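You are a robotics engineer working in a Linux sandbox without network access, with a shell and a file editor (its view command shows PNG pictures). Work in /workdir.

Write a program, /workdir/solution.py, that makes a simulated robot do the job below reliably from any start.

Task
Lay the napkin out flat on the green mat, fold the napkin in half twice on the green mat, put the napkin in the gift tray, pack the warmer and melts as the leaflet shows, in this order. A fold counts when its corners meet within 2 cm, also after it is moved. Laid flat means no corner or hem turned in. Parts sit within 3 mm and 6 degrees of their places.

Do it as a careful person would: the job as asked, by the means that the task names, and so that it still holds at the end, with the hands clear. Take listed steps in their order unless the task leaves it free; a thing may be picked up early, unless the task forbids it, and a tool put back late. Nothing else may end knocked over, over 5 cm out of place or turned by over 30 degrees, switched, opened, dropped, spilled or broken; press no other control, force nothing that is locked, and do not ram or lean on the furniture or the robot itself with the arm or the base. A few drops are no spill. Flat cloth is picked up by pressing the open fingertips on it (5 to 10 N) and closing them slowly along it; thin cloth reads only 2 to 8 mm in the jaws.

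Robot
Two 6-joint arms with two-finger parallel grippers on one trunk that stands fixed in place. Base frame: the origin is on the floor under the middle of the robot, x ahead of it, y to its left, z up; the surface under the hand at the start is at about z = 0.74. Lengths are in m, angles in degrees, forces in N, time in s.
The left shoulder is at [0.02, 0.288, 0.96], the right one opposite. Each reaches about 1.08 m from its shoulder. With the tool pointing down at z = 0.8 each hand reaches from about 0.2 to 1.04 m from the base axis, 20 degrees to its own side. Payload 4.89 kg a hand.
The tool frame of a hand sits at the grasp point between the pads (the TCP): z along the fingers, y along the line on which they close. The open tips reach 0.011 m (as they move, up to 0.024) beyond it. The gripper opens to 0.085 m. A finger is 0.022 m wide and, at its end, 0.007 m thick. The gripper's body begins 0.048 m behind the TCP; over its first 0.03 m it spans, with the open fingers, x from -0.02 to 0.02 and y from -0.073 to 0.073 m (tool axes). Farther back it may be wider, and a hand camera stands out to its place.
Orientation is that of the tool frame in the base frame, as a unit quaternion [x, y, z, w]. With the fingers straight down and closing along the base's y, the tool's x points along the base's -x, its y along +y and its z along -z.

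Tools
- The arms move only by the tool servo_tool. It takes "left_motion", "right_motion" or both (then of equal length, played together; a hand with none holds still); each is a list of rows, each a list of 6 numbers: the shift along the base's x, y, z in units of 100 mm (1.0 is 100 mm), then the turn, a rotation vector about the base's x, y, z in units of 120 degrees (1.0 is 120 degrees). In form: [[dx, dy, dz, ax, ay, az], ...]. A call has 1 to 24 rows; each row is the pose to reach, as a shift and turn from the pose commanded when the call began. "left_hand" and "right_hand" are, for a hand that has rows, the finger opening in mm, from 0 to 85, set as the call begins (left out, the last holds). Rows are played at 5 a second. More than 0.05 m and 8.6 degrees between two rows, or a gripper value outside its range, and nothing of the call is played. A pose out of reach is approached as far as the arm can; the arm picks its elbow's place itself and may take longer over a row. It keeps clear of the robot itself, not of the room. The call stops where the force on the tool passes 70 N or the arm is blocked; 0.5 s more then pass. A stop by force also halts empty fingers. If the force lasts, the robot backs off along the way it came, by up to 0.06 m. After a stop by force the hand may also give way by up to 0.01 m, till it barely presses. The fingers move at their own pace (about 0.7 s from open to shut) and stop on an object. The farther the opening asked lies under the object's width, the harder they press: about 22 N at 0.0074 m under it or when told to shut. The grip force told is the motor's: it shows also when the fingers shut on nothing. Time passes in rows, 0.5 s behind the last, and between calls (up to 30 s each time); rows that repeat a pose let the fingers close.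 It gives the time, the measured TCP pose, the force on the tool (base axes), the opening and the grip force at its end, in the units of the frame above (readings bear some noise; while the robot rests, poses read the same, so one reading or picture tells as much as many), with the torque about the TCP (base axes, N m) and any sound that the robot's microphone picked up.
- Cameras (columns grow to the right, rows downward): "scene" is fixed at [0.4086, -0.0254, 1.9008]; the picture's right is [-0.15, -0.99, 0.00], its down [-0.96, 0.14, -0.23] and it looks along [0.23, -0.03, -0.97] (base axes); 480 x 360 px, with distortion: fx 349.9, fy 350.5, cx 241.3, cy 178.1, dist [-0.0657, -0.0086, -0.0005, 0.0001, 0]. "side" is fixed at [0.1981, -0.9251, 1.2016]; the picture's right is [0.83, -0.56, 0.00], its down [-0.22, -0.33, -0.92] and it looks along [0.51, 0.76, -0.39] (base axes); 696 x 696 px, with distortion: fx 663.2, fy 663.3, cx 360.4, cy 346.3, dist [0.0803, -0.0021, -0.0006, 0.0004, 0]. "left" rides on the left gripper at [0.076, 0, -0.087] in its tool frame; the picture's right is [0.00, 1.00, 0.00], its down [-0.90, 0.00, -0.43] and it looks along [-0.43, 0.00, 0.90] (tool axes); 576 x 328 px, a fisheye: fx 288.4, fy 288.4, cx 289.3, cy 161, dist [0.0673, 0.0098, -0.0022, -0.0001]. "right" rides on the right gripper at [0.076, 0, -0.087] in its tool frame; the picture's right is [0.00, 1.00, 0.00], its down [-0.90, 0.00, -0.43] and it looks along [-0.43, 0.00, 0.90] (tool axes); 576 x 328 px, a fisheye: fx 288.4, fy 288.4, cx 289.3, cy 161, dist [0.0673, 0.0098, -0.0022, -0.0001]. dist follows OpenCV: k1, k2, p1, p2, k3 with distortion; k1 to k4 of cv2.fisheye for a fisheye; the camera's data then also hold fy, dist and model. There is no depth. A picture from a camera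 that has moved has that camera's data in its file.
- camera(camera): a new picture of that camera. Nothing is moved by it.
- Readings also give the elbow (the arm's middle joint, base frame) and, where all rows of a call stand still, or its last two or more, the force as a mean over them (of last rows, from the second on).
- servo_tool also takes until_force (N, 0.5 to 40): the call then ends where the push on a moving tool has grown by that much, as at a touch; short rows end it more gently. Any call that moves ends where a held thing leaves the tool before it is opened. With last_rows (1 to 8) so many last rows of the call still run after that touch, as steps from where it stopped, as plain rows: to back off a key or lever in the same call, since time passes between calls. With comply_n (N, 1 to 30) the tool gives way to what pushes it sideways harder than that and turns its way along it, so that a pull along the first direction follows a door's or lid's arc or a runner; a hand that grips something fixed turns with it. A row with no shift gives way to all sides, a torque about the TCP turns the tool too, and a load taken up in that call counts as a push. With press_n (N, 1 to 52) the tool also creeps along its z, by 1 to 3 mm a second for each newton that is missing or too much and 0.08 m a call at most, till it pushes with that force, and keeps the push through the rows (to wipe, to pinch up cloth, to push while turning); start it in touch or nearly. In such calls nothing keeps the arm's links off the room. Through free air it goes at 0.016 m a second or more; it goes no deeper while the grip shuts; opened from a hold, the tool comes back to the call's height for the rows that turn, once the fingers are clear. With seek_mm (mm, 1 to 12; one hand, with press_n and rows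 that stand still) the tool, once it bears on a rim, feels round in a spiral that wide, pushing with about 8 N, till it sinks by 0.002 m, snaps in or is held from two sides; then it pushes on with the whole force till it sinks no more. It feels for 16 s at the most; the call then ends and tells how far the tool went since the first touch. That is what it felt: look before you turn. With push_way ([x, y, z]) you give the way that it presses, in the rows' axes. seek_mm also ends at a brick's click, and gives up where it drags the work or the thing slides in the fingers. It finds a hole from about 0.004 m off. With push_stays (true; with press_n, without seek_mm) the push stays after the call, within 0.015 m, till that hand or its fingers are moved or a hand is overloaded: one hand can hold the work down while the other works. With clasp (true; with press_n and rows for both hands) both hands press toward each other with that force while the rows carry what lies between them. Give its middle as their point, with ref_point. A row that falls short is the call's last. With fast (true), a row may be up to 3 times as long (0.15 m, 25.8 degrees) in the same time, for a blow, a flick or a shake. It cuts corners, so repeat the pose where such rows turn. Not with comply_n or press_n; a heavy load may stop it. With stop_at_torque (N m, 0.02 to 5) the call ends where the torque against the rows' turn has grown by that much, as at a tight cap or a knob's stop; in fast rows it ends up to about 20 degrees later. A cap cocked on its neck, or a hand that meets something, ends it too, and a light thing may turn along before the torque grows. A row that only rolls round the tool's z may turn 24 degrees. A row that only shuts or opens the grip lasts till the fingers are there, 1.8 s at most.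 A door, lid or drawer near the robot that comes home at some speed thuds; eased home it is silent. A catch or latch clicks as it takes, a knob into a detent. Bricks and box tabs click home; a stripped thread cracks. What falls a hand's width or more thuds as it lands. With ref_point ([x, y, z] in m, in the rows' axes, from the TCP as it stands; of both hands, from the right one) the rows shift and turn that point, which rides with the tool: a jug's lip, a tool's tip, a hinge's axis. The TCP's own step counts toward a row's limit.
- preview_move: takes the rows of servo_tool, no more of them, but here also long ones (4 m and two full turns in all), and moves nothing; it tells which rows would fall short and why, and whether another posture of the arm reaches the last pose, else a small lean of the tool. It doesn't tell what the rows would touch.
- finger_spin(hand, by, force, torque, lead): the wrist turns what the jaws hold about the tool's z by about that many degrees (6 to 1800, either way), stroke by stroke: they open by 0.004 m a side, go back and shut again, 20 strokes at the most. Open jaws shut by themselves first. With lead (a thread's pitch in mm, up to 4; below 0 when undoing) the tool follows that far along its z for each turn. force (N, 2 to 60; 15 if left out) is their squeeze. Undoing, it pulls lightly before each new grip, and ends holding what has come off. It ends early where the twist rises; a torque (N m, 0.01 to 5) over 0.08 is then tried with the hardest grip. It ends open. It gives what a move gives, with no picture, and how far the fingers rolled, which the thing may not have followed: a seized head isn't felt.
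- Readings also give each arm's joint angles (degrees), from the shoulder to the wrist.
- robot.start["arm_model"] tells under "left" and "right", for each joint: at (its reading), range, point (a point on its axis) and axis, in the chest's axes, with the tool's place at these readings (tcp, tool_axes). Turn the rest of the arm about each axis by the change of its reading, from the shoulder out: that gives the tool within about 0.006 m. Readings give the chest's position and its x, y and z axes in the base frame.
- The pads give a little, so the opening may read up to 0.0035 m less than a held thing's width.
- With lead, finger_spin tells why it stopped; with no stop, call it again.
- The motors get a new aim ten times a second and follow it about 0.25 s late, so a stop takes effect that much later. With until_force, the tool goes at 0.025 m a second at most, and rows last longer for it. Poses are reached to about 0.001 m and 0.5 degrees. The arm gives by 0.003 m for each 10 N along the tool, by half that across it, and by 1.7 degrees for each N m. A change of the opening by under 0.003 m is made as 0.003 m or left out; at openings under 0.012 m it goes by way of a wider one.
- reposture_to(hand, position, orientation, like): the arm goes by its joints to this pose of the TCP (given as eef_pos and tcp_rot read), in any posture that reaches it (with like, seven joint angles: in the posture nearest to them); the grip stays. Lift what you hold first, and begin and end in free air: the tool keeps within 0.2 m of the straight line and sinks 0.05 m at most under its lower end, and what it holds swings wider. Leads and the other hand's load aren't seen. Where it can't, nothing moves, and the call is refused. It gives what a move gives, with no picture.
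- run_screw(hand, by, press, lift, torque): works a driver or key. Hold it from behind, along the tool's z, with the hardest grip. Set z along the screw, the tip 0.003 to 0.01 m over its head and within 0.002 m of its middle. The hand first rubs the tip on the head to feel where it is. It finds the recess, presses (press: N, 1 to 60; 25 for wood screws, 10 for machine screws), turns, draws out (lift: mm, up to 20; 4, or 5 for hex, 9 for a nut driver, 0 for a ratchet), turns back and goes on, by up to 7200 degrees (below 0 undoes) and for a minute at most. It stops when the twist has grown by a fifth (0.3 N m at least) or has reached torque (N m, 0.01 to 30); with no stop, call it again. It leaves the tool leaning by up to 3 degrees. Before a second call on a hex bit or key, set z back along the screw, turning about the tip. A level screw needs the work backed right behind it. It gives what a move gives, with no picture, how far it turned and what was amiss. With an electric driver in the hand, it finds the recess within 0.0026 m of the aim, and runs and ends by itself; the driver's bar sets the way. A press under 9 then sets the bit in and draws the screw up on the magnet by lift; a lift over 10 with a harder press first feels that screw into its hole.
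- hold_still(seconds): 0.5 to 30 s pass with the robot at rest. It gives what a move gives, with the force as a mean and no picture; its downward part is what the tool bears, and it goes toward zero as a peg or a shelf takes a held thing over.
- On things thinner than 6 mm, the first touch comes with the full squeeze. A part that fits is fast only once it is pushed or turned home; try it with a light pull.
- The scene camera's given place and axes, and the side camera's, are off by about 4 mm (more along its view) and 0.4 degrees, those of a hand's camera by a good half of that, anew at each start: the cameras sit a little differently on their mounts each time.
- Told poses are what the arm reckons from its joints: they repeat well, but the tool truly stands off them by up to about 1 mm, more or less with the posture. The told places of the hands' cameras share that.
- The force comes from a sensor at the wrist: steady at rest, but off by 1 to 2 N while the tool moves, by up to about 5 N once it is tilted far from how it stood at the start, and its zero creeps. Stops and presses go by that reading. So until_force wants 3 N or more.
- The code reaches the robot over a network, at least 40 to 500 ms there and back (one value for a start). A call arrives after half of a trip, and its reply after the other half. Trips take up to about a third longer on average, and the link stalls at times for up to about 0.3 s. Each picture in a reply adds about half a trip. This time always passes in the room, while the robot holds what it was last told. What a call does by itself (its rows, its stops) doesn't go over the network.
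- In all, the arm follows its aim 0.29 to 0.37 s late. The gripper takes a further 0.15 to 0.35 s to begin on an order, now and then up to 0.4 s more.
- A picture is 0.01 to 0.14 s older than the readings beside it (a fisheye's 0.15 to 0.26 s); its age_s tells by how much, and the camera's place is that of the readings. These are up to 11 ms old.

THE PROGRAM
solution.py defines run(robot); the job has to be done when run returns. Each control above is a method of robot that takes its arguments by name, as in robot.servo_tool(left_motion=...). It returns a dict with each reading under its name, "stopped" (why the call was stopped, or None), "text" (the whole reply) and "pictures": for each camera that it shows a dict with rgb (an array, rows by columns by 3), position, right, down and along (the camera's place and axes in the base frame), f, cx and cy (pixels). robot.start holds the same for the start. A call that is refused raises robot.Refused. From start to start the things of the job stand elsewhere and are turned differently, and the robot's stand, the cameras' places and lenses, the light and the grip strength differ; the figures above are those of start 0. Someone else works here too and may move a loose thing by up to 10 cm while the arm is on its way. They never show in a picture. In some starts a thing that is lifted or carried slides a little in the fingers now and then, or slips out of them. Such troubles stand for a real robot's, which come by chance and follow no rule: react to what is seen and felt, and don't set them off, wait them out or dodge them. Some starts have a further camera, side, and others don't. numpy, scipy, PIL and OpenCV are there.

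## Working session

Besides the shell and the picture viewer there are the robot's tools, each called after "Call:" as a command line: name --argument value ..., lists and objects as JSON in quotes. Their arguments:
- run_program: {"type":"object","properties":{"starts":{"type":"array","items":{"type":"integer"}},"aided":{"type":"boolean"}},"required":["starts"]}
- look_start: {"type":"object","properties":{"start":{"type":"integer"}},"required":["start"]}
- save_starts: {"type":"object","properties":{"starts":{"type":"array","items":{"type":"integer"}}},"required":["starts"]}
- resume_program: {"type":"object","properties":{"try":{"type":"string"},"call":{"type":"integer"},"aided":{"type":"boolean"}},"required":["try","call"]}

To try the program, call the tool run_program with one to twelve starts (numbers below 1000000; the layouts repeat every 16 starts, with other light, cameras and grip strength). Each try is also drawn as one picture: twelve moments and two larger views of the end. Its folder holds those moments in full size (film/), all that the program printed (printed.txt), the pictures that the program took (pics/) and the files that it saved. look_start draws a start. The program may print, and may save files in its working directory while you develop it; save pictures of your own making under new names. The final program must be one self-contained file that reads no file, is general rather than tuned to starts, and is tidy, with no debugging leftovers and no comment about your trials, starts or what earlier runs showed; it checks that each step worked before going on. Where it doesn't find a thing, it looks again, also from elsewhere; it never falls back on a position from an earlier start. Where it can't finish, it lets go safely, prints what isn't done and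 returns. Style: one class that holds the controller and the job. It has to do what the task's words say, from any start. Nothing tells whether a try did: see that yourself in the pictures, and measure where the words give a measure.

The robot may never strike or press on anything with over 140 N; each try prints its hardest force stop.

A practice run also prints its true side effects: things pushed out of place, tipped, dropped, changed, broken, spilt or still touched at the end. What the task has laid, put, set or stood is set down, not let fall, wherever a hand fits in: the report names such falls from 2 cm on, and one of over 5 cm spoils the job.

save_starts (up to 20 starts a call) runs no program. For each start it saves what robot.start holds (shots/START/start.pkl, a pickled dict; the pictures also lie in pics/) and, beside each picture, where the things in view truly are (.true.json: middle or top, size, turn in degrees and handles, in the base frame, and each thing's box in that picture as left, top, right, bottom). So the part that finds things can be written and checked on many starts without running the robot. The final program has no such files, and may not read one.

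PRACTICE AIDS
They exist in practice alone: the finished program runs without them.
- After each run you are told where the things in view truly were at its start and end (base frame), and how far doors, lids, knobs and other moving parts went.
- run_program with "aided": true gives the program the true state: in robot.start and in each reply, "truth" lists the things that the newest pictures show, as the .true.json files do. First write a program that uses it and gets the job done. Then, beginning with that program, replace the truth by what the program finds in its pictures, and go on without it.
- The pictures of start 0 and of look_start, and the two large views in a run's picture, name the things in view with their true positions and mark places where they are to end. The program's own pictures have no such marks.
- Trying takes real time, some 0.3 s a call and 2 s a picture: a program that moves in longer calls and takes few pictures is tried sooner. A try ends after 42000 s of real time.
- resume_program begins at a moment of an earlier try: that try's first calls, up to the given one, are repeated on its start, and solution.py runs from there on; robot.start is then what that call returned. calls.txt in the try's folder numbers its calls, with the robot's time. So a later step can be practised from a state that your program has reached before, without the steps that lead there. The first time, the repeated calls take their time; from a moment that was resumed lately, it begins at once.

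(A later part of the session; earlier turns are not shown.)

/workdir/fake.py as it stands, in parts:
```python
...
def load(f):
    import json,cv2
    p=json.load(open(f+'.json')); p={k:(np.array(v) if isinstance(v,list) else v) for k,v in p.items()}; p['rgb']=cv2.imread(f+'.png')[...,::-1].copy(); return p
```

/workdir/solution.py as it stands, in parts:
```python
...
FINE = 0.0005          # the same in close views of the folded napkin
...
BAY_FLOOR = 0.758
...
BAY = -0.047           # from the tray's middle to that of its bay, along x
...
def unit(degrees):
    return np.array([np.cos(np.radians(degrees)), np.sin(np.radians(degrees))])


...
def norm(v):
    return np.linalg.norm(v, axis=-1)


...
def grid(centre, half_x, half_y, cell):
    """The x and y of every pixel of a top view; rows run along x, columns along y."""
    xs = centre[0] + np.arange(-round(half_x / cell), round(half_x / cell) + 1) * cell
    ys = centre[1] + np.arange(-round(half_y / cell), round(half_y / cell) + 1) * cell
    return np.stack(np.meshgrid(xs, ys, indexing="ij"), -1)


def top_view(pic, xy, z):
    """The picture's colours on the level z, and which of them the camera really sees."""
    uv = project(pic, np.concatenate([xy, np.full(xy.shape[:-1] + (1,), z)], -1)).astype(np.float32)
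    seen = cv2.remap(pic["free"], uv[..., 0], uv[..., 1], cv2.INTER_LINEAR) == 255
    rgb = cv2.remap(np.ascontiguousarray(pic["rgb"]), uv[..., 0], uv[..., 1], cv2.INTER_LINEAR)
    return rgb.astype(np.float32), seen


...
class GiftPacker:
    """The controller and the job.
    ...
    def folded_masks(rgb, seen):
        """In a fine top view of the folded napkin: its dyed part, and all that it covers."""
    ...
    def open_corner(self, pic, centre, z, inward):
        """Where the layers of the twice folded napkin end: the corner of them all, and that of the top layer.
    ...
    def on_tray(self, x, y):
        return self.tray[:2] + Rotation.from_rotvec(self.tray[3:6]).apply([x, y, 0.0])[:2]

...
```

```bash
cd /workdir && cat > ie9.py <<'P'
import pickle,numpy as np,cv2,rc,solution as S,os
from solution import *
from itertools import combinations as cb
if not os.path.exists('ie9.pkl'):
    D=pickle.load(open('ds3.pkl','rb')); rows=[]
    for o in D:
        c=GiftPacker.__new__(GiftPacker); c.camera_errors={'right':o['err']}; c.tray=o['tray']; c.note=lambda *a:0
        p=rc.pic(c,o['f'],o['t']); turn=np.degrees(c.tray[5]); inward=turn-45; A=np.array([unit(inward-45),unit(inward+45)]); centre=c.on_tray(BAY,0)
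        xy=centre+grid((0.0,0.0),0.14,0.14,FINE)@A; rgb,seen=top_view(p,xy,BAY_FLOOR+0.002); m=c.folded_masks(rgb,seen)
        e=c.open_corner(p,centre,BAY_FLOOR+0.002,inward)
        if m is None or e is None: continue
        rows.append(dict(run=o['run'],cyc=o['cyc'],aside=o['aside'],rgb=rgb.astype(np.uint8),dyed=m[0],mask=m[1],T=((o['C'][:,:2]-centre)@A.T+0.14)/FINE,z=(o['C'][:,2]-BAY_FLOOR)*1000,e=((np.array(e)-centre)@A.T+0.14)/FINE))
    pickle.dump(rows,open('ie9.pkl','wb'))
R=pickle.load(open('ie9.pkl','rb')); seen=set(); out=[]
for r in R:
    if abs(r['aside'])>0.02: continue
    T=r['T']*FINE*1000; key=(r['run'],tuple(np.round(T.ravel()/3)))
    if key in seen: continue
    seen.add(key); P=np.argwhere(r['mask'])*FINE*1000; top=r['e'][1]*FINE*1000; outer=r['e'][0]*FINE*1000; s=''
    true=max(norm(a-b) for a,b in cb(T,2)); est=[]
    for win,tol in ((25,1.5),(25,2.5),(32,2),(32,3),(40,3)):
        N=P[norm(P-P[np.argmin(P.sum(1))])<win]; lo=N.min(0)
        E=[N[N[:,k]<lo[k]+tol][np.argmin(N[N[:,k]<lo[k]+tol][:,1-k])] for k in (0,1)]
        est.append(max(norm(a-b) for a,b in cb(E+[top],2)))
    out.append([true,norm(top-outer)]+est)
    print(r['run'],r['cyc'],'true %2.0f old %2.0f'%(true,norm(top-outer)),np.round(est).astype(int))
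out=np.array(out); k=out[:,0]<27; d=out[k,1:]-out[k,:1]; print(d.mean(0).round(1),d.std(0).round(1))
P
python3 ie9.py
```

```text
056_113 1 true 19 old 18 [17 17 17 17 17]
056_113 1 true 19 old 14 [13 12 12 12 12]
056_114 1 true 26 old 22 [28 22 28 22 25]
056_114 1 true 14 old  9 [21 11 21 10 14]
056_115 1 true 23 old 19 [24 22 23 21 21]
056_115 1 true 13 old  8 [13 10 11 10 10]
056_116 1 true 19 old 17 [16 16 16 16 16]
056_116 1 true 12 old  9 [21 12 21 11 19]
056_118 1 true 19 old 20 [20 20 20 20 20]
056_118 1 true 12 old 11 [12  9 10  9  9]
056_119 1 true 22 old 24 [24 24 24 24 24]
056_119 1 true 18 old  8 [13  7 13  7 13]
056_120 1 true 17 old 13 [17 16 16 15 15]
056_121 1 true 18 old  9 [26 18 22 15 15]
056_121 1 true 16 old  6 [23 14 18 10 13]
056_122 1 true 18 old 14 [22 19 23 18 19]
056_122 1 true 21 old  6 [30 22 26 17 21]
056_123 1 true 17 old 14 [18 14 18 14 15]
056_123 1 true 13 old 10 [24 15 24 14 17]
056_123 2 true 41 old 35 [35 35 35 34 34]
056_123 2 true 30 old 24 [25 24 25 24 24]
056_123 2 true 20 old 11 [18 13 17 12 17]
056_123 2 true 16 old  8 [23 15 22 14 21]
057_103 1 true 17 old 24 [26 23 29 26 31]
057_103 1 true  9 old 17 [20 16 23 19 27]
057_103 1 true  8 old 14 [19 15 21 15 22]
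057_114 1 true 10 old  5 [4 4 4 4 4]
057_118 1 true 31 old 30 [30 29 29 28 28]
057_118 1 true 18 old 18 [17 16 16 16 16]
057_118 1 true  9 old 10 [15  9  9  8 13]
057_120 1 true 44 old 36 [38 37 38 36 36]
057_120 1 true 29 old 22 [29 27 28 27 27]
057_120 1 true 21 old  7 [27 17 26 16 24]
057_123 1 true 11 old  7 [17 12 19 14 19]
060_100 1 true 36 old 24 [25 22 28 22 24]
060_100 1 true 29 old 25 [40 35 48 43 52]
060_100 1 true 28 old 22 [38 32 47 42 52]
060_101 1 true 41 old 34 [37 35 36 35 35]
060_101 1 true 29 old 23 [25 24 25 23 27]
060_101 1 true 25 old 12 [21 16 26 19 24]
060_101 1 true 25 old  8 [28 20 31 22 29]
060_102 1 true 15 old 14 [15 14 14 14 14]
060_102 1 true 21 old  5 [15 11 13  9 11]
060_103 1 true 13 old 16 [17 14 17 14 14]
060_103 1 true  6 old 10 [7 7 7 7 7]
060_104 1 true 14 old  7 [17  9 19 11 18]
060_106 1 true 13 old 10 [15 12 15 12 13]
060_109 1 true 17 old 19 [18 17 17 17 17]
060_109 1 true  6 old  9 [14  5 13  5  5]
060_109 3 true 25 old 27 [27 25 27 25 25]
060_109 3 true 13 old 15 [13 12 13 12 12]
060_109 3 true 11 old 12 [10  9  9  8  8]
060_110 1 true 43 old 38 [37 37 37 36 36]
060_110 3 true 22 old 26 [26 24 25 24 24]
060_110 3 true 13 old 12 [11 10 11 10 10]
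060_110 3 true 11 old 12 [11 11 11 11 11]
060_111 1 true 27 old 20 [26 24 28 26 26]
060_111 1 true 17 old  7 [19 16 17 13 14]
060_112 1 true 23 old 19 [18 18 18 18 18]
060_112 1 true 13 old  9 [9 7 8 6 6]
[-3.4  1.9 -1.9  1.5 -2.   0.1] [5.8 4.7 3.7 5.  4.  5.2]
```

```bash
cd /workdir && cat > ie10.py <<'P'
import pickle,numpy as np,cv2
from solution import *
R=pickle.load(open('ie9.pkl','rb')); seen=set()
for a,r in zip(R,R[1:]):
    if abs(r['aside'])>0.02 or abs(a['aside'])<0.02 or norm((a['T']-r['T']).ravel())>4: continue
    T=(r['T']-r['e'][0])*FINE*1000; z=r['z']; key=(r['run'],tuple(np.round(T.ravel()/3)))
    if key in seen: continue
    seen.add(key); k=np.argmin(T[:,0])
    pred=lambda s: (T[:,0]+s*(z-2)).min()-T[:,0].min()
    print(r['run'],r['cyc'],'shift %4.1f pred %4.1f | steep pred %4.1f | h est %4.1f max z %2.0f'%((a['e'][0]-r['e'][0])[0]*FINE*1000,pred(.31),pred(.84),3*(a['e'][1]-r['e'][1])[0]*FINE*1000,z.max()),' '.join('(%3.0f,%3.0f,%2.0f)'%(*t,h) for t,h in zip(T,z)))
P
python3 ie10.py
```

```text
056_113 1 shift  1.0 pred  1.9 | steep pred  2.2 | h est 12.0 max z 13 (  1, 11, 1) ( 12,  3, 2) ( -2,  5, 8) ( 16, -0,13)
056_113 1 shift  2.0 pred  1.6 | steep pred  4.2 | h est 15.0 max z 14 ( 10,  9, 1) ( 17,  3, 1) ( -2,  7, 7) ( 12,  2,14)
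056_114 1 shift  0.0 pred -0.3 | steep pred -0.8 | h est 12.0 max z 15 (  5,  1, 6) (  8,  4,15) ( 21,  4,13) ( -5,  7, 1)
056_114 1 shift -0.5 pred -0.3 | steep pred -0.8 | h est 13.5 max z 15 (  4,  1, 5) (  6,  5,14) (  9,  9,15) ( -5,  7, 1)
056_115 1 shift -0.5 pred -0.3 | steep pred -0.8 | h est 15.0 max z 15 (  2,  7,11) ( 16,  2,15) ( -1, 17, 1) ( 12,  9, 2)
056_115 1 shift  1.5 pred  2.2 | steep pred  2.1 | h est 16.5 max z 17 (  1,  6, 9) (  7,  4,17) (  4, 15, 1) ( 14,  8, 1)
056_116 1 shift  0.0 pred  0.9 | steep pred  1.2 | h est  9.0 max z 11 ( 19, -1,11) (  4,  9, 5) (  1,  4, 5) (  3,  7, 1)
056_116 1 shift  0.5 pred  0.0 | steep pred  0.0 | h est 13.5 max z 14 ( 10,  1,14) (  2, 10, 2) (  6,  2, 4) (  7,  5, 1)
056_118 1 shift  0.0 pred  0.3 | steep pred  0.8 | h est 13.5 max z 17 ( -1,  0, 3) (  2,  5, 1) ( 17,  7,17) (  0, 11, 3)
056_118 1 shift  0.5 pred  0.0 | steep pred  0.0 | h est  9.0 max z 19 (  0,  0, 3) (  3,  5, 1) (  7, 10,19) (  0, 12, 2)
056_119 1 shift -1.0 pred -0.3 | steep pred -0.8 | h est 19.5 max z 27 ( 10, 10,24) ( 22,  3,27) ( -0,  5, 1) ( 18,  6,10)
056_119 1 shift -0.5 pred -0.3 | steep pred -0.8 | h est 18.0 max z 21 (  6,  8,20) (  7,  3,21) ( -0,  3, 1) ( 18,  6, 6)
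056_119 1 shift -0.5 pred -0.3 | steep pred -0.8 | h est 18.0 max z 20 (  5,  7,20) (  5,  3,20) ( -1,  2, 1) ( 18,  5, 6)
056_120 1 shift  5.5 pred -0.3 | steep pred -0.8 | h est  7.5 max z 13 (  1,  9,13) (  2, 11,12) ( 12,  0,11) ( -2, 10, 1)
056_121 1 shift  5.0 pred  4.0 | steep pred 10.9 | h est 15.0 max z 15 (  1, 11,15) ( 16,  1, 1) ( 15,  1, 5) (  6, 14,12)
056_121 1 shift  1.5 pred  3.1 | steep pred  7.7 | h est 10.5 max z 12 (  1,  6,12) ( 15,  1, 1) ( 14, -0, 5) (  2, 11,10)
056_122 1 shift  4.0 pred  1.7 | steep pred  1.2 | h est 12.0 max z 16 (  7,  7,15) ( 23, -1, 1) (  9,  5, 1) ( 13,  2,16)
056_122 1 shift  1.5 pred  3.7 | steep pred  4.2 | h est 12.0 max z 16 (  3,  7,14) ( 22, -1, 1) (  8,  5, 1) (  3,  5,16)
056_123 1 shift  1.0 pred  2.5 | steep pred  3.2 | h est 16.5 max z 15 (  9,  7, 1) (  2, 12, 1) ( 13, -0,15) ( -2,  7,10)
056_123 1 shift  3.0 pred  2.5 | steep pred  6.7 | h est 18.0 max z 14 ( 10,  9, 1) (  8, 13, 1) (  9,  3,14) ( -2, 10,10)
056_123 2 shift -10.0 pred  2.0 | steep pred  2.0 | h est  9.0 max z 11 ( 36, -6,11) ( -0,  9, 2) ( -2, 10, 9) ( 24,  1, 3)
056_123 2 shift -9.5 pred  2.2 | steep pred  3.0 | h est 10.5 max z 12 ( 24, -2,12) (  0, 10, 2) ( -3, 11, 9) ( 22,  1, 2)
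056_123 2 shift -10.0 pred  1.9 | steep pred  4.0 | h est 12.0 max z 14 ( 12,  2,14) ( -0, 12, 2) ( -4, 14, 8) ( 10,  4, 1)
056_123 2 shift -10.0 pred  1.6 | steep pred  4.2 | h est 12.0 max z 15 (  8,  3,15) (  0, 11, 1) ( -5, 13, 7) (  7,  4, 1)
057_103 1 shift  3.0 pred -0.3 | steep pred -0.8 | h est 10.5 max z 13 (  5,  5, 1) ( 10,  3, 1) (  7, 11,13) ( 21, 10,13)
057_103 1 shift -3.0 pred  0.7 | steep pred  0.2 | h est 13.5 max z 15 (  3, 13, 1) (  7, 11, 1) (  2, 19, 8) (  5, 18,15)
057_103 1 shift  1.5 pred  2.2 | steep pred  1.3 | h est 13.5 max z 15 (  5, 13, 0) (  8, 10, 1) (  2, 16, 9) (  5, 15,15)
057_114 1 shift  1.0 pred  1.6 | steep pred  2.1 | h est  9.0 max z  7 (  3, 13, 1) (  4,  9, 1) ( -0,  3, 7) (  1,  7, 7)
057_118 1 shift  0.0 pred  0.6 | steep pred  1.7 | h est  3.0 max z 10 (  0,  4, 5) ( -1,  7, 4) ( 29, -1, 8) ( 13,  6,10)
057_118 1 shift -0.5 pred  0.6 | steep pred  1.7 | h est  7.5 max z 11 (  0,  2, 5) ( -2,  5, 4) ( 16,  2,11) ( 12,  4, 9)
057_118 1 shift  0.5 pred  0.6 | steep pred  1.7 | h est  7.5 max z 12 (  0,  3, 5) ( -1,  5, 4) (  8,  7,12) (  6,  7, 8)
057_120 1 shift -9.0 pred  0.6 | steep pred  1.7 | h est 13.5 max z 14 ( 36,-10,14) ( -1, 14, 4) ( 16, -1, 2) ( 18, -2,10)
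057_120 1 shift -9.0 pred  0.6 | steep pred  1.7 | h est 12.0 max z 15 ( 21,  1,15) ( -1, 20, 4) ( 15,  5, 1) (  8,  8,11)
057_120 1 shift -9.5 pred  0.6 | steep pred  1.7 | h est 13.5 max z 15 (  8,  2,15) ( -1, 18, 4) ( 14,  4, 2) (  4,  5,11)
057_120 1 shift -7.5 pred  0.6 | steep pred  1.7 | h est 12.0 max z 15 (  9,  2,15) (  0, 18, 4) ( 15,  4, 2) (  5,  5,11)
057_123 1 shift  3.0 pred  3.4 | steep pred  9.2 | h est 13.5 max z 22 ( 10,  2, 1) ( -1,  5,13) (  1,  6,22) (  9,  6, 1)
060_100 1 shift  0.0 pred  0.9 | steep pred  2.5 | h est 78.0 max z  6 (  4, -5, 5) ( 26, 24, 6) ( 20, -4, 1) ( 21, -3, 6)
060_100 1 shift  2.0 pred  1.6 | steep pred  4.2 | h est  7.5 max z  7 (  4,  8, 7) ( 23, 30, 4) ( 20, 11, 1) ( 21, 11, 3)
060_100 1 shift  1.5 pred  1.2 | steep pred  3.4 | h est  9.0 max z  6 (  4,  7, 6) ( 22, 29, 4) ( 20, 10, 1) ( 20, 10, 3)
060_100 1 shift  1.0 pred  1.2 | steep pred  3.4 | h est  6.0 max z  6 (  4,  7, 6) ( 23, 28, 4) ( 21, 10, 1) ( 21, 10, 3)
060_101 1 shift -10.0 pred  1.9 | steep pred  5.0 | h est 10.5 max z 14 ( 18,  1,11) ( 24, -2,14) ( -1, 12, 8) ( 17, -5, 2)
060_101 1 shift -11.0 pred  0.0 | steep pred  0.0 | h est 13.5 max z 14 (  7,  8, 9) ( 14,  4,14) ( -2, 16, 2) ( 16, -1, 1)
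060_101 1 shift -11.5 pred  0.3 | steep pred  0.8 | h est 13.5 max z 14 (  4,  8, 6) ( 10,  5,14) ( -3, 17, 3) ( 15,  0, 1)
060_102 1 shift  3.5 pred  4.0 | steep pred 10.9 | h est 13.5 max z 16 ( 11,  1, 5) ( 11,  2, 4) ( 12,  2,16) ( -1, 10,15)
060_102 1 shift  3.0 pred  2.8 | steep pred  7.6 | h est 10.5 max z 13 ( 13, -0, 4) ( 14,  1, 3) (  3,  2,13) ( -5, 11,11)
060_103 1 shift  1.5 pred  1.6 | steep pred  2.7 | h est  7.5 max z 10 (  2,  2, 8) (  3,  5,10) ( 15,  3, 9) (  3,  4, 4)
060_103 1 shift  1.5 pred  1.6 | steep pred  4.2 | h est  4.5 max z  8 (  2,  2, 7) (  2,  5, 8) (  6,  7, 8) (  4,  4, 5)
060_104 1 shift -0.5 pred  1.6 | steep pred  2.7 | h est  4.5 max z  8 (  3,  6, 4) (  5,  1, 4) (  2,  7, 7) ( 16,  7, 8)
060_106 1 shift -0.5 pred -0.3 | steep pred -0.8 | h est -1.5 max z  5 (  8,  3, 1) (  8,  2, 2) ( -1,  6, 1) (  1, 13, 5)
060_109 1 shift  0.5 pred  0.6 | steep pred  1.7 | h est 18.0 max z 17 (  1,  5, 4) (  2,  3, 5) (  1, 10, 9) ( 17,  4,17)
060_109 1 shift  1.0 pred  1.9 | steep pred  2.8 | h est 16.5 max z 18 (  2,  5, 3) (  2,  3, 4) (  0,  8, 8) (  6,  7,18)
060_109 3 shift -0.5 pred  0.6 | steep pred  1.7 | h est  7.5 max z 18 (  1,  4, 4) (  2,  0, 5) (  7,  5,17) ( 26,  2,18)
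060_109 3 shift  1.0 pred  1.6 | steep pred  2.7 | h est  9.0 max z 20 (  3,  5, 4) (  4,  1, 5) (  2,  8,15) ( 15,  7,20)
060_109 3 shift  2.0 pred  3.4 | steep pred  4.7 | h est  9.0 max z 21 (  4,  5, 4) (  4,  1, 5) (  1,  8,13) ( 12,  8,21)
060_110 3 shift  3.5 pred -0.3 | steep pred -0.8 | h est 10.5 max z 16 ( -5, 12, 1) ( 17,  8,16) ( 11, -0,15) (  0,  7, 6)
060_110 3 shift  2.5 pred -0.3 | steep pred -0.8 | h est 10.5 max z 18 ( -5, 12, 1) (  4, 10,18) (  1,  1,11) ( -3,  9, 5)
060_110 3 shift  2.0 pred -0.3 | steep pred -0.8 | h est 10.5 max z 20 ( -1, 11, 1) (  4, 10,20) ( -1,  0,10) (  0,  8, 4)
060_111 1 shift  3.5 pred  3.4 | steep pred  9.2 | h est 18.0 max z 19 ( 13,  4, 7) ( -2, 15,13) (  0, 20,19) ( 14, -3, 5)
060_111 1 shift  3.0 pred  2.8 | steep pred  7.6 | h est 15.0 max z 17 ( 13,  5, 4) ( -1,  8,11) (  2,  8,17) ( 14, -1, 2)
060_112 1 shift  2.5 pred -0.3 | steep pred -0.8 | h est 12.0 max z 18 ( -5,  1, 1) ( 17,  8,18) (  2, 14,16) ( -4,  1, 3)
060_112 1 shift  3.5 pred -0.3 | steep pred -0.8 | h est 28.5 max z 20 ( -3, -0, 1) (  8,  6,20) ( -2, 10,12) ( -3, -0, 3)
```

```bash
cd /workdir && python3 ga.py 060 2>&1 | grep -v "tail\|tray" | cut -c1-200
```

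```text
100 c649 F1 1 gate 0.70 true 22  0.5 0.2 0.2 0.4 [161 338 162 332] 0.008
100   c698 mat 0.29   true 34/34 [N42 [3.5 2. ] flap 0] (202,8,1)(175,-13,4)(185,12,1)(183,10,4) 0.75
101 c239 F1 1 gate 0.54 true 12  0.2 0.2 0.2 0.1 [170 339 165 327] 0.005
101   c284 mat 0.96   true 19/16 [N23 [ 7.  11.5] flap 0] (144,16,11)(135,15,15)(140,18,1)(134,29,2) 0.97
101 c722 F1 N gate 14.13 true 315  0.3 0.6 1.2 0.2 [320 310 317 332] 0.017
102 c257 F1 1 gate 0.96 true 16  0.6 0.5 0.2 0.3 [158 342 166 344] 0.007
102   c304 F2 rejected flat 9.82 f1 15.01 f2 1.31 true 40/40
102 c597 F1 1 gate 0.41 true 9  0.3 0.1 0.2 0.3 [165 340 165 332] 0.005
102   c646 mat 0.43   true 18/15 [N49 [6. 0.] flap 0] (134,16,3)(135,15,3)(141,19,15)(149,13,12) 0.55
103 c249 F1 1 gate 0.34 true 11  0.3 0.2 0.2 0.2 [165 339 162 330] 0.004
103   c303 mat 1.87   true 42/31 [N21 [20. 17.] flap 4] (153,43,1)(151,49,1)(161,44,8)(139,22,31) 0.47
103   c303 F2 rejected flat 9.39 f1 16.49 f2 0.47 true 42/31
103 c468 F1 1 gate 0.49 true 49  0.2 0.2 0.2 0.4 [164 338 164 329] 0.005
103   c521 mat 0.4    true 54/54 [N42 [1.  5.5] flap 0] (211,54,5)(215,50,5)(212,49,9)(178,11,1) 0.74
104 c238 F1 1 gate 0.48 true 6  0.2 0.1 0.2 0.3 [167 341 167 333] 0.005
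104   c290 mat 0.25   true  9/ 9 [N21 [0.  3.5] flap 0] (150,46,4)(151,53,5)(152,49,5)(144,52,8) 0.41
104 c624 F1 N gate 13.23 true 312  0.3 0.5 0.2 0.8 [308 311 310 315] 0.017
104 c688 F1 N gate 12.29 true 303  0.4 0.3 0.6 0.3 [300 330 291 331] 0.012
104 c757 F1 1 gate 0.97 true 26  0.2 0.1 0.2 0.7 [167 341 156 336] 0.011
104   c806 mat 1.13   true 18/18 [N77 [15.  5.] flap 0] (139,46,5)(136,51,4)(141,41,7)(124,46,9) 0.63
106 c248 F1 1 gate 0.39 true 9  0.3 0.2 0.3 0.3 [168 340 167 332] 0.004
106   c312 mat 0.61   true 14/14 [N21 [0.  8.5] flap 0] (163,46,1)(161,50,2)(168,48,1)(171,40,2) 0.41
107 c239 F1 1 gate 0.60 true 37  0.3 0.2 0.4 0.2 [164 335 168 338] 0.007
107   c290 mat 1.83   true 48/48 [N24 [25.5  2.5] flap 0] (146,73,4)(161,73,4)(135,70,22)(139,30,1) 0.92
107   c290 F2 rejected flat 9.78 f1 17.16 f2 0.92 true 48/48
107 c770 F1 1 gate 0.38 true 45  0.3 0.2 0.2 0.2 [164 341 167 330] 0.004
108 c213 F1 1 gate 0.55 true 19  0.1 0.3 0.3 0.4 [165 344 164 333] 0.006
108   c257 mat inf    true 60/60 [N21 [49.5  8. ] flap 368] (168,36,6)(164,44,9)(129,26,8)(113,13,9) 0.98
108   c257 F2 rejected flat 9.82 f1 17.24 f2 0.98 true 60/60
108 c496 F1 1 gate 0.78 true 14  0.2 0.2 0.3 0.7 [162 341 167 333] 0.006
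108   c538 F2 rejected flat 10.08 f1 17.22 f2 1.30 true 63/62
109 c210 F1 1 gate 0.47 true 4  0.1 0.1 0.3 0.2 [167 340 165 336] 0.005
109   c256 mat 1.07   true 17/12 [N21 [11.5  9.5] flap 0] (146,16,5)(145,20,5)(150,11,9)(139,10,18) 0.65
109 c554 F1 1 gate 0.65 true 8  0.1 0.1 0.4 0.5 [168 344 162 335] 0.007
109   c596 mat 1.08   true 22/15 [N68 [15.   1.5] flap 5] (162,10,5)(162,17,6)(161,13,14)(148,16,21) 0.41
110 c263 F1 1 gate 0.45 true 7  0.2 0.3 0.2 0.3 [167 339 164 332] 0.005
110   c309 mat 0.43   true 16/ 7 [N23 [6.  0.5] flap 0] (142,9,9)(137,9,15)(144,9,1)(143,13,2) 0.41
110 c624 F1 0 gate 15.29 true 328  0.2 0.4 0.5 0.7 [333 327 327 320] 0.009
110 c653 F1 1 gate 0.54 true 12  0.3 0.4 0.3 0.5 [166 336 170 327] 0.006
110   c698 mat 1.06   true 18/12 [N69 [14.  5.] flap 0] (186,12,1)(178,15,16)(185,24,14)(188,22,4) 0.31
111 c285 F1 1 gate 0.72 true 13  0.5 0.3 0.2 0.4 [162 330 158 335] 0.007
111   c341 mat 0.79   true 34/33 [N23 [ 0.5 11. ] flap 0] (148,45,5)(169,35,7)(168,32,11)(141,51,2) 1.05
112 c252 F1 1 gate 1.02 true 14  0.5 0.2 0.2 0.7 [161 341 158 339] 0.011
112   c309 mat inf    true 25/25 [N21 [14.  3.] flap 332] (192,37,1)(179,42,1)(202,33,1)(184,40,13) 0.63
112   c309 F2 rejected flat 9.53 f1 16.74 f2 0.63 true 25/25
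112 c532 F1 1 gate 0.52 true 10  0.3 0.2 0.2 0.1 [164 341 170 333] 0.006
112   c594 mat 0.89   true 25/16 [N44 [12.5  0.5] flap 0] (146,55,1)(130,52,20)(144,50,12)(142,60,2) 0.62
```

```bash
cd /workdir && cat > f1c.py <<'P'
import sys,re,glob,ast,numpy as np
rows=[]
for d in sorted(sum((glob.glob(f'runs/{r}_*') for r in sys.argv[1:]),[])):
    before=None; hang=None
    for l in open(d+'/log.txt'):
        m=re.match(r'\[\d+s c([\d.]+)\] N(\d+) (.*?) ?(area [\d.]+)? ?TRUE open (\S+) top (\S+) (\[\[.*\]\])',l)
        if not m: continue
        t=m.group(3); C=np.array(ast.literal_eval(m.group(7)))
        if t.startswith('tips'): before=C; n=m.group(2)
        elif t.startswith('hang') and before is not None: hang=C
        elif t.startswith('abandon'): before=None
        elif t.startswith('SEEN') and before is not None:
            idx={(sx,sy):int(np.argmax(before[:,0]*sx+before[:,1]*sy)) for sx in (1,-1) for sy in (1,-1)}
            s=''
            for sx in (1,-1):
                b,u=idx[sx,-1],idx[sx,1]
                s+=' | z0 bot %2d top %2d'%(before[b,2],before[u,2])+' hang %4d %4d %3d'%tuple(hang[b]-hang[u])+' after %4d %4d z %2d %2d'%(*(C[b]-C[u])[:2],C[b,2],C[u,2])
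            rows.append((np.linalg.norm((C[idx[1,-1]]-C[idx[1,1]])[:2]),f'{d[5:8]}_{d[-3:]} N{n:>3} S{t[5]}'+s)); before=None
for r in sorted(rows): print(r[1])
P
python3 f1c.py 053 056 057 060
```

```text
056_124 N 17 S1 | z0 bot  4 top 16 hang   -4  -17  -4 after    0    2 z  5 19 | z0 bot  1 top  2 hang   -7   -2   1 after   -4   -5 z  9 10
053_103 N 50 S1 | z0 bot  5 top 15 hang   -3  -16  -8 after    0    3 z  1 16 | z0 bot  1 top  5 hang   -6  -14   4 after   -4   -7 z  9 11
056_114 N  9 S1 | z0 bot  1 top 10 hang    1  -27  -5 after    1   -3 z  1 11 | z0 bot  4 top  3 hang   -4   -4   0 after   -2   -5 z  1  3
056_120 N  9 S1 | z0 bot 17 top  3 hang   -6  -30   7 after    1   -3 z  1  9 | z0 bot  1 top  1 hang   -1  -10   1 after   -1   -5 z  3  3
053_106 N 45 S1 | z0 bot  1 top  1 hang    3    0   0 after    2   -3 z  6  7 | z0 bot  3 top  6 hang   -4  -15  -3 after   -8   -2 z  2 12
056_117 N 35 SN | z0 bot  1 top  4 hang   -1   -7   2 after    1   -4 z  2  4 | z0 bot  7 top  1 hang  -11   -2  -5 after   -7    2 z  1  2
060_106 N  9 S1 | z0 bot  3 top  7 hang    3  -13   0 after    1   -4 z  1  4 | z0 bot  3 top  1 hang   -4  -16   4 after   -3   -7 z  1  5
060_109 N  9 S1 | z0 bot  3 top  1 hang    2   -4   0 after    1   -4 z  7  7 | z0 bot  6 top  1 hang    4   -9   2 after    2   -4 z  2  2
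053_103 N  9 S1 | z0 bot 19 top  2 hang   -6  -19   6 after    2   -5 z  1  6 | z0 bot  1 top  1 hang    3   -1   3 after    1   -5 z  1  1
053_108 N 11 S1 | z0 bot  8 top  2 hang   -6   -6   0 after   -5   -2 z  1  3 | z0 bot  5 top  1 hang   -5  -11  -1 after   -5   -3 z  1  1
056_121 N 13 S1 | z0 bot  1 top 10 hang   -2   -9   1 after    2   -5 z  2  9 | z0 bot 10 top  1 hang   -3   -9  -4 after   -2   -1 z  1  1
057_116 N 11 S1 | z0 bot  8 top  6 hang    4  -13   0 after    5   -2 z  3 13 | z0 bot  1 top  6 hang   -4  -29  -1 after    0   -4 z  1 12
060_110 N 11 S1 | z0 bot  5 top  2 hang    3   -3   0 after    2   -5 z  1  3 | z0 bot  6 top  1 hang   -3  -13   0 after   -5   -3 z  1  5
060_112 N 32 S1 | z0 bot  8 top  3 hang    5   -7   0 after    4   -4 z  2 10 | z0 bot 14 top  3 hang   -2   -9  -2 after   -3   -2 z  1  2
056_123 N 48 S1 | z0 bot  1 top 11 hang   -6  -18   1 after   -3   -5 z  3 10 | z0 bot  1 top  1 hang  -14   -4   1 after  -10   -9 z  1  1
060_103 N  9 S1 | z0 bot  7 top  2 hang    2  -19   3 after    0   -6 z  1  5 | z0 bot  1 top  1 hang    1    1   7 after    1  -11 z  8  5
053_109 N  9 S1 | z0 bot  9 top  3 hang    0  -32  -1 after   -1   -6 z  1 12 | z0 bot  1 top  1 hang   -1  -10  -3 after   -3   -3 z  2  2
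060_102 N 37 S1 | z0 bot  1 top  3 hang   -1   -8   5 after    1   -6 z  7  8 | z0 bot  3 top  9 hang    2   -7  -5 after   -1    0 z  1 10
060_104 N  9 S1 | z0 bot  1 top  1 hang   -2  -17   0 after   -1   -6 z  8  8 | z0 bot  1 top  1 hang   -1    0   3 after   -2   -4 z  6  5
056_123 N 11 S1 | z0 bot  2 top  1 hang    2   -1   2 after    2   -6 z  1  1 | z0 bot  1 top  7 hang    2  -11   0 after   -1   -7 z  5 11
057_103 N  9 S1 | z0 bot 17 top  1 hang    5   -9  -3 after    6   -3 z  1  2 | z0 bot  1 top  1 hang    7   -2   0 after    4   -3 z  1  2
057_120 N  7 S1 | z0 bot  2 top  1 hang   -7  -18   1 after   -3   -6 z  1  1 | z0 bot  8 top  1 hang    3  -19   2 after   -1   -6 z  1  1
056_115 N  9 S1 | z0 bot  1 top  2 hang   -4  -19   4 after    0   -7 z  1  2 | z0 bot  1 top  1 hang   -3  -20  -3 after   -2   -4 z  4  4
057_114 N  9 S1 | z0 bot  8 top  1 hang   -1  -18   2 after    0   -7 z  3  6 | z0 bot  3 top  1 hang    0   -4   2 after   -1   -3 z  1  1
053_110 N  9 S1 | z0 bot 14 top  8 hang   -2  -26   3 after    5   -5 z  1 19 | z0 bot  1 top  1 hang    1   -4   2 after    1   -5 z  1  2
057_118 N 11 S1 | z0 bot  2 top  4 hang   -7   -2   3 after   -5   -5 z  5  5 | z0 bot  6 top  1 hang   -6  -15  -4 after   -7   -1 z  1  4
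060_109 N 56 S1 | z0 bot  1 top  3 hang    3  -25  -1 after    3   -7 z  7  8 | z0 bot  1 top  1 hang    2  -13   3 after    1   -4 z  7  8
056_122 N  9 S1 | z0 bot 19 top  1 hang  -14  -18  14 after   -4   -7 z  1  1 | z0 bot  1 top  5 hang   -6   -5   4 after   -6   -9 z 10  6
057_121 N  9 S1 | z0 bot  6 top 12 hang    1  -32   0 after    8   -1 z  1 14 | z0 bot  3 top  7 hang   11  -14  -1 after    6   -5 z  1  6
060_111 N 11 S1 | z0 bot  1 top  9 hang   -4  -12  -5 after   -6    6 z  9 14 | z0 bot  5 top  1 hang   -7  -35   7 after   -8  -10 z  2  2
056_113 N  9 S1 | z0 bot  6 top  1 hang   -4  -21   5 after    4   -8 z  1  1 | z0 bot 14 top 12 hang    5  -29   0 after    2   -3 z  1  9
053_102 N 18 S1 | z0 bot  1 top  3 hang   13   -9 -12 after    6    7 z 15  8 | z0 bot  5 top  5 hang    5  -18  -7 after    0    0 z  5 12
053_107 N 42 S1 | z0 bot  7 top  8 hang  -10  -10   4 after   -9   -2 z  1  5 | z0 bot  8 top 11 hang  -15  -30  -4 after  -15   -4 z  1 11
056_116 N 11 S1 | z0 bot  3 top  4 hang   -7   -5   5 after   -7   -6 z  1  5 | z0 bot  8 top  1 hang  -12   -9  -2 after  -12   -4 z  3  4
056_122 N 74 S1 | z0 bot  2 top  1 hang    7   -8   1 after    8   -5 z  6  2 | z0 bot  6 top  1 hang    1   -5  -6 after   -1   -3 z  1  1
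060_102 N 11 S1 | z0 bot  1 top  9 hang   -6   -4   4 after   -6   -8 z  9 11 | z0 bot  5 top  9 hang   -9  -17  -5 after  -12   -2 z  1 11
053_106 N  9 S1 | z0 bot  1 top 11 hang   10   -4   3 after    8   -7 z  6  9 | z0 bot  1 top  2 hang    4   -8   3 after    3   -7 z  3  5
056_115 N 34 S1 | z0 bot 11 top  1 hang    4  -16   3 after    7   -8 z  1  6 | z0 bot  1 top  2 hang    5  -15   0 after   -1   -3 z  2  4
060_100 N 30 S1 | z0 bot  5 top  1 hang   12   -2  -9 after    8    7 z  1  2 | z0 bot  1 top  9 hang   15   -6  -1 after    9  -19 z 15 22
060_108 N  9 S1 | z0 bot  2 top 14 hang    0  -15   1 after    4  -10 z  4 11 | z0 bot  1 top  1 hang   12    1   4 after   10  -16 z  8  8
060_108 N 34 S1 | z0 bot  5 top  7 hang   10  -13   0 after    9   -6 z  2 11 | z0 bot  3 top  2 hang   11   -4  -2 after    6   -4 z  2  4
053_107 N 76 S1 | z0 bot  5 top  8 hang   -9   -6   3 after   -7   -9 z  1  7 | z0 bot 11 top  9 hang  -19  -29  -2 after  -20   -1 z  8 14
056_118 N 11 S1 | z0 bot 18 top  7 hang  -16  -21  10 after   -9   -7 z  1  8 | z0 bot  3 top 12 hang  -16  -20 -11 after  -19   -1 z  2 13
053_102 N 86 S1 | z0 bot  1 top  1 hang   20   -6   5 after    9   -8 z 13 11 | z0 bot  1 top  4 hang   27   -9   0 after   30  -16 z  8 13
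060_110 N 57 S1 | z0 bot 12 top  4 hang   -4  -27   7 after    1  -12 z  1  4 | z0 bot  7 top  1 hang    6  -19   2 after    0   -5 z  2  2
060_101 N 11 S1 | z0 bot  7 top  2 hang    6  -17   3 after    5  -11 z  2  5 | z0 bot  1 top  5 hang    7  -11   7 after    0   -7 z  6  9
057_113 N 11 SN | z0 bot  7 top 14 hang  -15  -19   4 after  -12   -4 z  1  7 | z0 bot  4 top  3 hang  -12  -24   7 after  -11  -14 z  5  4
053_108 N 67 S1 | z0 bot  4 top  5 hang  -11   -9  -1 after   -9   -9 z 12 17 | z0 bot  2 top  1 hang   -8   -3  -4 after   -9   -6 z  1  1
056_117 N 79 S1 | z0 bot  2 top  3 hang   14   -5  -4 after   13   -1 z  8  5 | z0 bot  1 top  7 hang   16   -4   2 after   17  -17 z 12 16
060_112 N  9 S1 | z0 bot  7 top  1 hang    3  -23   3 after   12   -6 z  1  6 | z0 bot  5 top 14 hang    6  -16  -1 after    4    1 z  1 14
057_123 N  9 S1 | z0 bot 14 top  1 hang    0  -19  10 after    2  -14 z  1  7 | z0 bot 13 top  1 hang   -7  -10  -4 after   -6   -1 z  1  6
056_120 N 52 S1 | z0 bot 13 top 19 hang  -12  -31   4 after  -12   -8 z  0 22 | z0 bot  7 top  1 hang  -10   -4   0 after   -8   -2 z  1  4
053_102 N 52 S1 | z0 bot  1 top  1 hang    1    1   7 after    2  -15 z 13 14 | z0 bot  1 top  3 hang   20   -3   1 after   25  -18 z 10 15
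056_119 N 15 S1 | z0 bot 10 top 18 hang   13  -27  -7 after   15    6 z  1 23 | z0 bot  2 top  1 hang    2  -15   2 after    1   -4 z  6  8
053_107 N 16 SN | z0 bot  9 top  1 hang   14  -20   3 after   16   -7 z  1  1 | z0 bot 15 top 18 hang   19  -15 -31 after   10   15 z  3 12
056_117 N 45 SN | z0 bot  5 top  1 hang   18   -5   2 after   15   -9 z  7  1 | z0 bot  1 top  9 hang    4  -13  -5 after    2    0 z  3 12
060_104 N 65 S1 | z0 bot  1 top 18 hang   12  -38  -3 after   18   -3 z  9 28 | z0 bot  1 top  5 hang   15   -8   1 after    4   -9 z  4  8
057_115 N  9 SN | z0 bot  1 top  1 hang  -16  -45  -2 after  -18   -5 z  0  1 | z0 bot  1 top 12 hang   -1  -25   0 after   -2   -3 z  9  9
053_108 N 99 S1 | z0 bot 14 top 13 hang   19  -33  -1 after   19    0 z  1 15 | z0 bot  1 top  9 hang    7   -3   9 after    5   -9 z  9 11
056_117 N  9 SN | z0 bot  6 top  3 hang   17   -8   3 after   17  -10 z  2  8 | z0 bot  1 top  1 hang   16    1 -25 after   16   19 z  5  1
056_122 N 36 S1 | z0 bot 23 top 19 hang    8  -41   1 after   19    7 z  1 26 | z0 bot  2 top  8 hang    9  -16  -2 after    4   -5 z  3  9
056_124 N 47 SN | z0 bot  1 top 18 hang  -16   -8 -19 after   -9   19 z  9 18 | z0 bot  2 top  4 hang  -17   -7  -1 after  -15  -10 z  8  8
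053_111 N 22 S1 | z0 bot 12 top  1 hang  -11  -30  12 after  -16  -21 z  1  2 | z0 bot  1 top  9 hang   -8  -10   2 after   -8   -9 z  4  7
053_107 N117 S1 | z0 bot  1 top  1 hang  -21    7   0 after  -26   -5 z  4  1 | z0 bot  6 top  5 hang   -6  -24  30 after  -21  -49 z  6  4
056_120 N 30 S1 | z0 bot  1 top  1 hang   -3   -1  15 after  -15  -26 z  8  1 | z0 bot  1 top  6 hang    9   -4   6 after    0  -13 z 14 17
053_111 N 68 S1 | z0 bot 21 top  3 hang  -12  -24  20 after  -11  -28 z  1 15 | z0 bot 10 top  4 hang   -2  -12   0 after   -6   -6 z  4  7
060_107 N 12 S1 | z0 bot 20 top  7 hang  -21  -44  13 after  -11  -28 z  1 22 | z0 bot  3 top 14 hang   -2  -11   1 after    1    1 z  2  7
060_107 N 50 S1 | z0 bot 19 top  1 hang  -20  -15  17 after  -31  -33 z  1  1 | z0 bot  3 top  1 hang   -6  -11   2 after   -6   -8 z  5  4
060_103 N 30 S1 | z0 bot 14 top  8 hang  -11  -20   8 after  -22  -44 z  1  5 | z0 bot 12 top  1 hang   -2  -11   0 after   -3   -6 z  4  5
```

```bash
cd /workdir && grep -E "\] N[0-9]+ " runs/053_start111/log.txt | sed -n '22,48p;68,95p' | sed 's/area.*TRUE/T/; s/TRUE//; s/open [0-9.]* top [0-9.]*//' | grep -v "ends\|stagger" | cut -c1-170; echo; grep -E "\] N[0-9]+ " runs/060_start103/log.txt | sed -n '30,54p' | sed 's/area.*TRUE/T/; s/TRUE//; s/open [0-9.]* top [0-9.]*//' | grep -v "ends\|stagger" | cut -c1-170
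```

```text
[1585s c510.4] N22 tips [[158, -170], [149, 161], [-173, 149], [-172, -184]]    [[150, 161, 1], [152, -160, 12], [-174, -183, 1], [-174, 146, 9]]
[1650s c530.1] N23 hang 0.2949982481855622    [[140, 128, 35], [129, 98, 47], [-197, 111, 37], [-189, 121, 35]]
[1681s c541.3] N24 SEEN 1 0.3 0.4 0.3 0.1 [162 338 165 333] 0.004 T  [[140, 53, 2], [124, 32, 1], [-198, 44, 4], [-190, 53, 7]]
[1724s c554.6] N26 swept 0.0061 0.0101    [[140, 53, 2], [124, 32, 1], [-164, 44, 0], [-165, 49, 14]]
[1740s c557.8] N27 lifted T  [[141, 53, 2], [124, 32, 1], [-71, 42, 90], [-74, 47, 104]]
[1797s c566.4] N30 down    [[148, 50, 6], [132, 30, 1], [110, 41, 12], [107, 46, 26]]
[1811s c569.2] N31 opened    [[149, 50, 3], [132, 30, 0], [128, 38, 28], [140, 45, 26]]
[1846s c580.2] N32 brushed    [[152, 49, 2], [133, 30, 0], [150, 41, 15], [152, 47, 11]]
[1875s c591.1] N33 brushed    [[152, 49, 1], [133, 30, 0], [150, 42, 14], [152, 47, 11]]
[1882s c601.6] N35 SEEN 2 0.4 0.2 0.2 0.3 [167 170 163 170] 0.006 T  [[152, 49, 1], [133, 30, 0], [150, 42, 14], [152, 47, 11]]
[1992s c631.0] N37 swept 0.0065 0.0043    [[156, 47, 2], [136, 29, 0], [151, 43, 14], [156, 46, 10]]
[2035s c636.5] N38 swung 0.0043 0.0036    [[-197, -15, 3], [-177, -32, 0], [-194, -30, 16], [-192, -17, 12]]
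[2040s c636.5] N39 tail 0.131 end -0.047 T  [[-197, -15, 3], [-177, -32, 0], [-194, -30, 16], [-192, -17, 12]]
[2067s c640.5] N40 over    [[-202, -194, 1], [-182, -210, 1], [-198, -202, 8], [-197, -192, 4]]
[2100s c643.8] N41 landed    [[-200, -281, 22], [-195, -279, 18], [-196, -296, 33], [-194, -283, 32]]
[2122s c649.1] N42 unpleated    [[-199, -285, 22], [-195, -284, 18], [-195, -299, 33], [-194, -287, 30]]
[2139s c672.6] N45 stowed 0.096    [[-199, -285, 22], [-195, -284, 18], [-195, -299, 33], [-194, -287, 30]]
[2205s c697.4] N47 fetched    [[-198, -286, 25], [-195, -284, 18], [-174, -305, 46], [-193, -287, 28]]
[2282s c718.0] N48 SEEN None 4.1 4.6 4.8 4.5 [108 279  75 262] 0.075 T  [[-212, -121, 7], [-147, -138, 1], [49, -32, 10], [-119, -124, 1]]
[3893s c1105.5] N68 tips [[122, -128], [107, 196], [-211, 184], [-206, -150]]    [[109, 194, 3], [105, -108, 21], [-209, -143, 10], [-214, 183, 4]]
[3929s c1116.7] N69 hang 0.2876268432143591    [[136, 120, 31], [124, 96, 51], [-193, 112, 34], [-191, 124, 34]]
[3961s c1127.9] N70 SEEN 1 0.8 0.2 0.1 0.3 [164 333 162 332] 0.009 T  [[137, 46, 15], [126, 18, 1], [-194, 43, 4], [-188, 49, 7]]
[4002s c1140.8] N72 swept 0.0032 0.0032    [[130, 44, 15], [120, 17, 1], [-160, 42, 13], [-165, 46, 17]]
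[4020s c1144.0] N73 lifted T  [[130, 44, 15], [120, 17, 1], [-70, 41, 104], [-75, 45, 109]]
[4076s c1153.7] N76 down    [[139, 42, 22], [132, 17, 1], [105, 33, 25], [99, 37, 30]]
[4093s c1156.5] N77 opened    [[141, 42, 19], [132, 17, 1], [105, 29, 29], [105, 32, 33]]
[4125s c1164.2] N78 brushed    [[164, 37, 4], [150, 19, 1], [150, 34, 25], [155, 36, 25]]
[4161s c1175.3] N79 brushed    [[197, 34, 3], [179, 18, 1], [186, 34, 23], [200, 29, 19]]
[4169s c1185.5] N81 SEEN 2 0.5 0.2 0.6 0.8 [165 164 163 174] 0.011 T  [[197, 34, 3], [179, 18, 1], [186, 34, 23], [200, 29, 19]]
[4289s c1215.1] N83 swept 0.0079 0.004    [[207, 27, 2], [188, 12, 1], [192, 32, 22], [209, 23, 19]]
[4333s c1221.0] N84 swung 0.0065 0.0036    [[-187, -13, 6], [-166, -27, 1], [-192, -41, 21], [-185, -18, 22]]
[4338s c1221.0] N85 tail 0.143 end -0.047 T  [[-187, -12, 6], [-166, -27, 1], [-192, -41, 21], [-185, -18, 22]]
[4368s c1225.2] N86 over    [[-190, -188, 1], [-173, -204, 1], [-194, -197, 18], [-188, -186, 14]]
[4407s c1228.4] N87 landed    [[-194, -278, 24], [-190, -279, 19], [-195, -299, 37], [-191, -285, 39]]
[4432s c1233.6] N88 unpleated    [[-192, -277, 23], [-190, -279, 19], [-190, -298, 38], [-185, -282, 37]]
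[4451s c1257.2] N91 stowed 0.093    [[-192, -277, 23], [-190, -279, 19], [-190, -298, 38], [-185, -282, 37]]
[4535s c1281.6] N93 fetched    [[-192, -277, 23], [-190, -279, 18], [-159, -315, 55], [-184, -281, 35]]
[4611s c1300.2] N94 SEEN None 7.4 5.4 5.2 3.1 [ 93 301  68 294] 0.047 T  [[-192, -74, 4], [-82, -103, 9], [62, -40, 18], [-47, -142, 14]]
[4611s c1300.2] N95 tip T  [[-192, -74, 4], [-82, -103, 9], [62, -40, 18], [-47, -142, 14]]

[1444s c437.7] N30 tips [[116, -154], [125, 180], [-202, 184], [-203, -151]]    [[122, 180, 8], [-205, 184, 1], [-205, -148, 12], [113, -145, 14]]
[1509s c455.9] N31 hang 0.2941722365936259    [[140, 120, 34], [-188, 116, 35], [-190, 105, 35], [129, 100, 42]]
[1542s c467.5] N32 SEEN 1 0.2 0.2 0.2 0.4 [164 338 164 329] 0.005 T  [[137, 51, 5], [-189, 50, 5], [-192, 44, 4], [115, 7, 1]]
[1589s c481.9] N34 swept 0.0024 0.0032    [[133, 49, 5], [-156, 15, 27], [-157, 32, 17], [112, 6, 1]]
[1606s c484.9] N35 lifted T  [[133, 50, 5], [-66, 17, 118], [-67, 34, 108], [112, 6, 1]]
[1667s c492.8] N38 down    [[143, 50, 8], [105, 14, 39], [103, 30, 29], [116, 5, 1]]
[1682s c495.4] N39 opened    [[143, 50, 8], [126, 22, 44], [115, 36, 36], [116, 5, 1]]
[1712s c502.7] N40 brushed    [[178, 51, 6], [181, 45, 6], [174, 44, 18], [144, 9, 1]]
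[1746s c511.5] N41 brushed    [[211, 54, 5], [215, 50, 5], [212, 49, 9], [178, 11, 1]]
[1754s c521.3] N43 SEEN 2 0.5 0.7 0.3 0.4 [162 152 167 155] 0.008 T  [[211, 54, 5], [215, 50, 5], [212, 49, 9], [178, 11, 1]]
[1865s c548.0] N45 swept 0.0099 0.0032    [[217, 52, 5], [220, 48, 5], [211, 50, 7], [183, 9, 1]]
[1910s c553.7] N46 swung 0.0096 0.0029    [[-179, -5, 3], [-180, -6, 4], [-182, -17, 5], [-139, -40, 1]]
[1914s c553.7] N47 tail 0.129 end -0.047 T  [[-179, -5, 3], [-180, -6, 4], [-182, -17, 5], [-139, -40, 1]]
[1936s c557.5] N48 over    [[-186, -178, 1], [-183, -178, 5], [-186, -188, 9], [-150, -211, 1]]
[1967s c560.6] N49 landed    [[-193, -273, 27], [-190, -274, 29], [-192, -286, 26], [-191, -273, 22]]
[1989s c565.4] N50 unpleated    [[-193, -273, 26], [-190, -274, 28], [-192, -286, 27], [-191, -274, 22]]
[2001s c582.2] N51 stowed 0.112    [[-193, -273, 26], [-190, -274, 28], [-192, -286, 27], [-191, -274, 22]]
[2008s c588.7] N54 even 16 h8 shift [ 0. 12.]    [[-193, -273, 26], [-190, -274, 28], [-192, -286, 27], [-191, -274, 22]]
```

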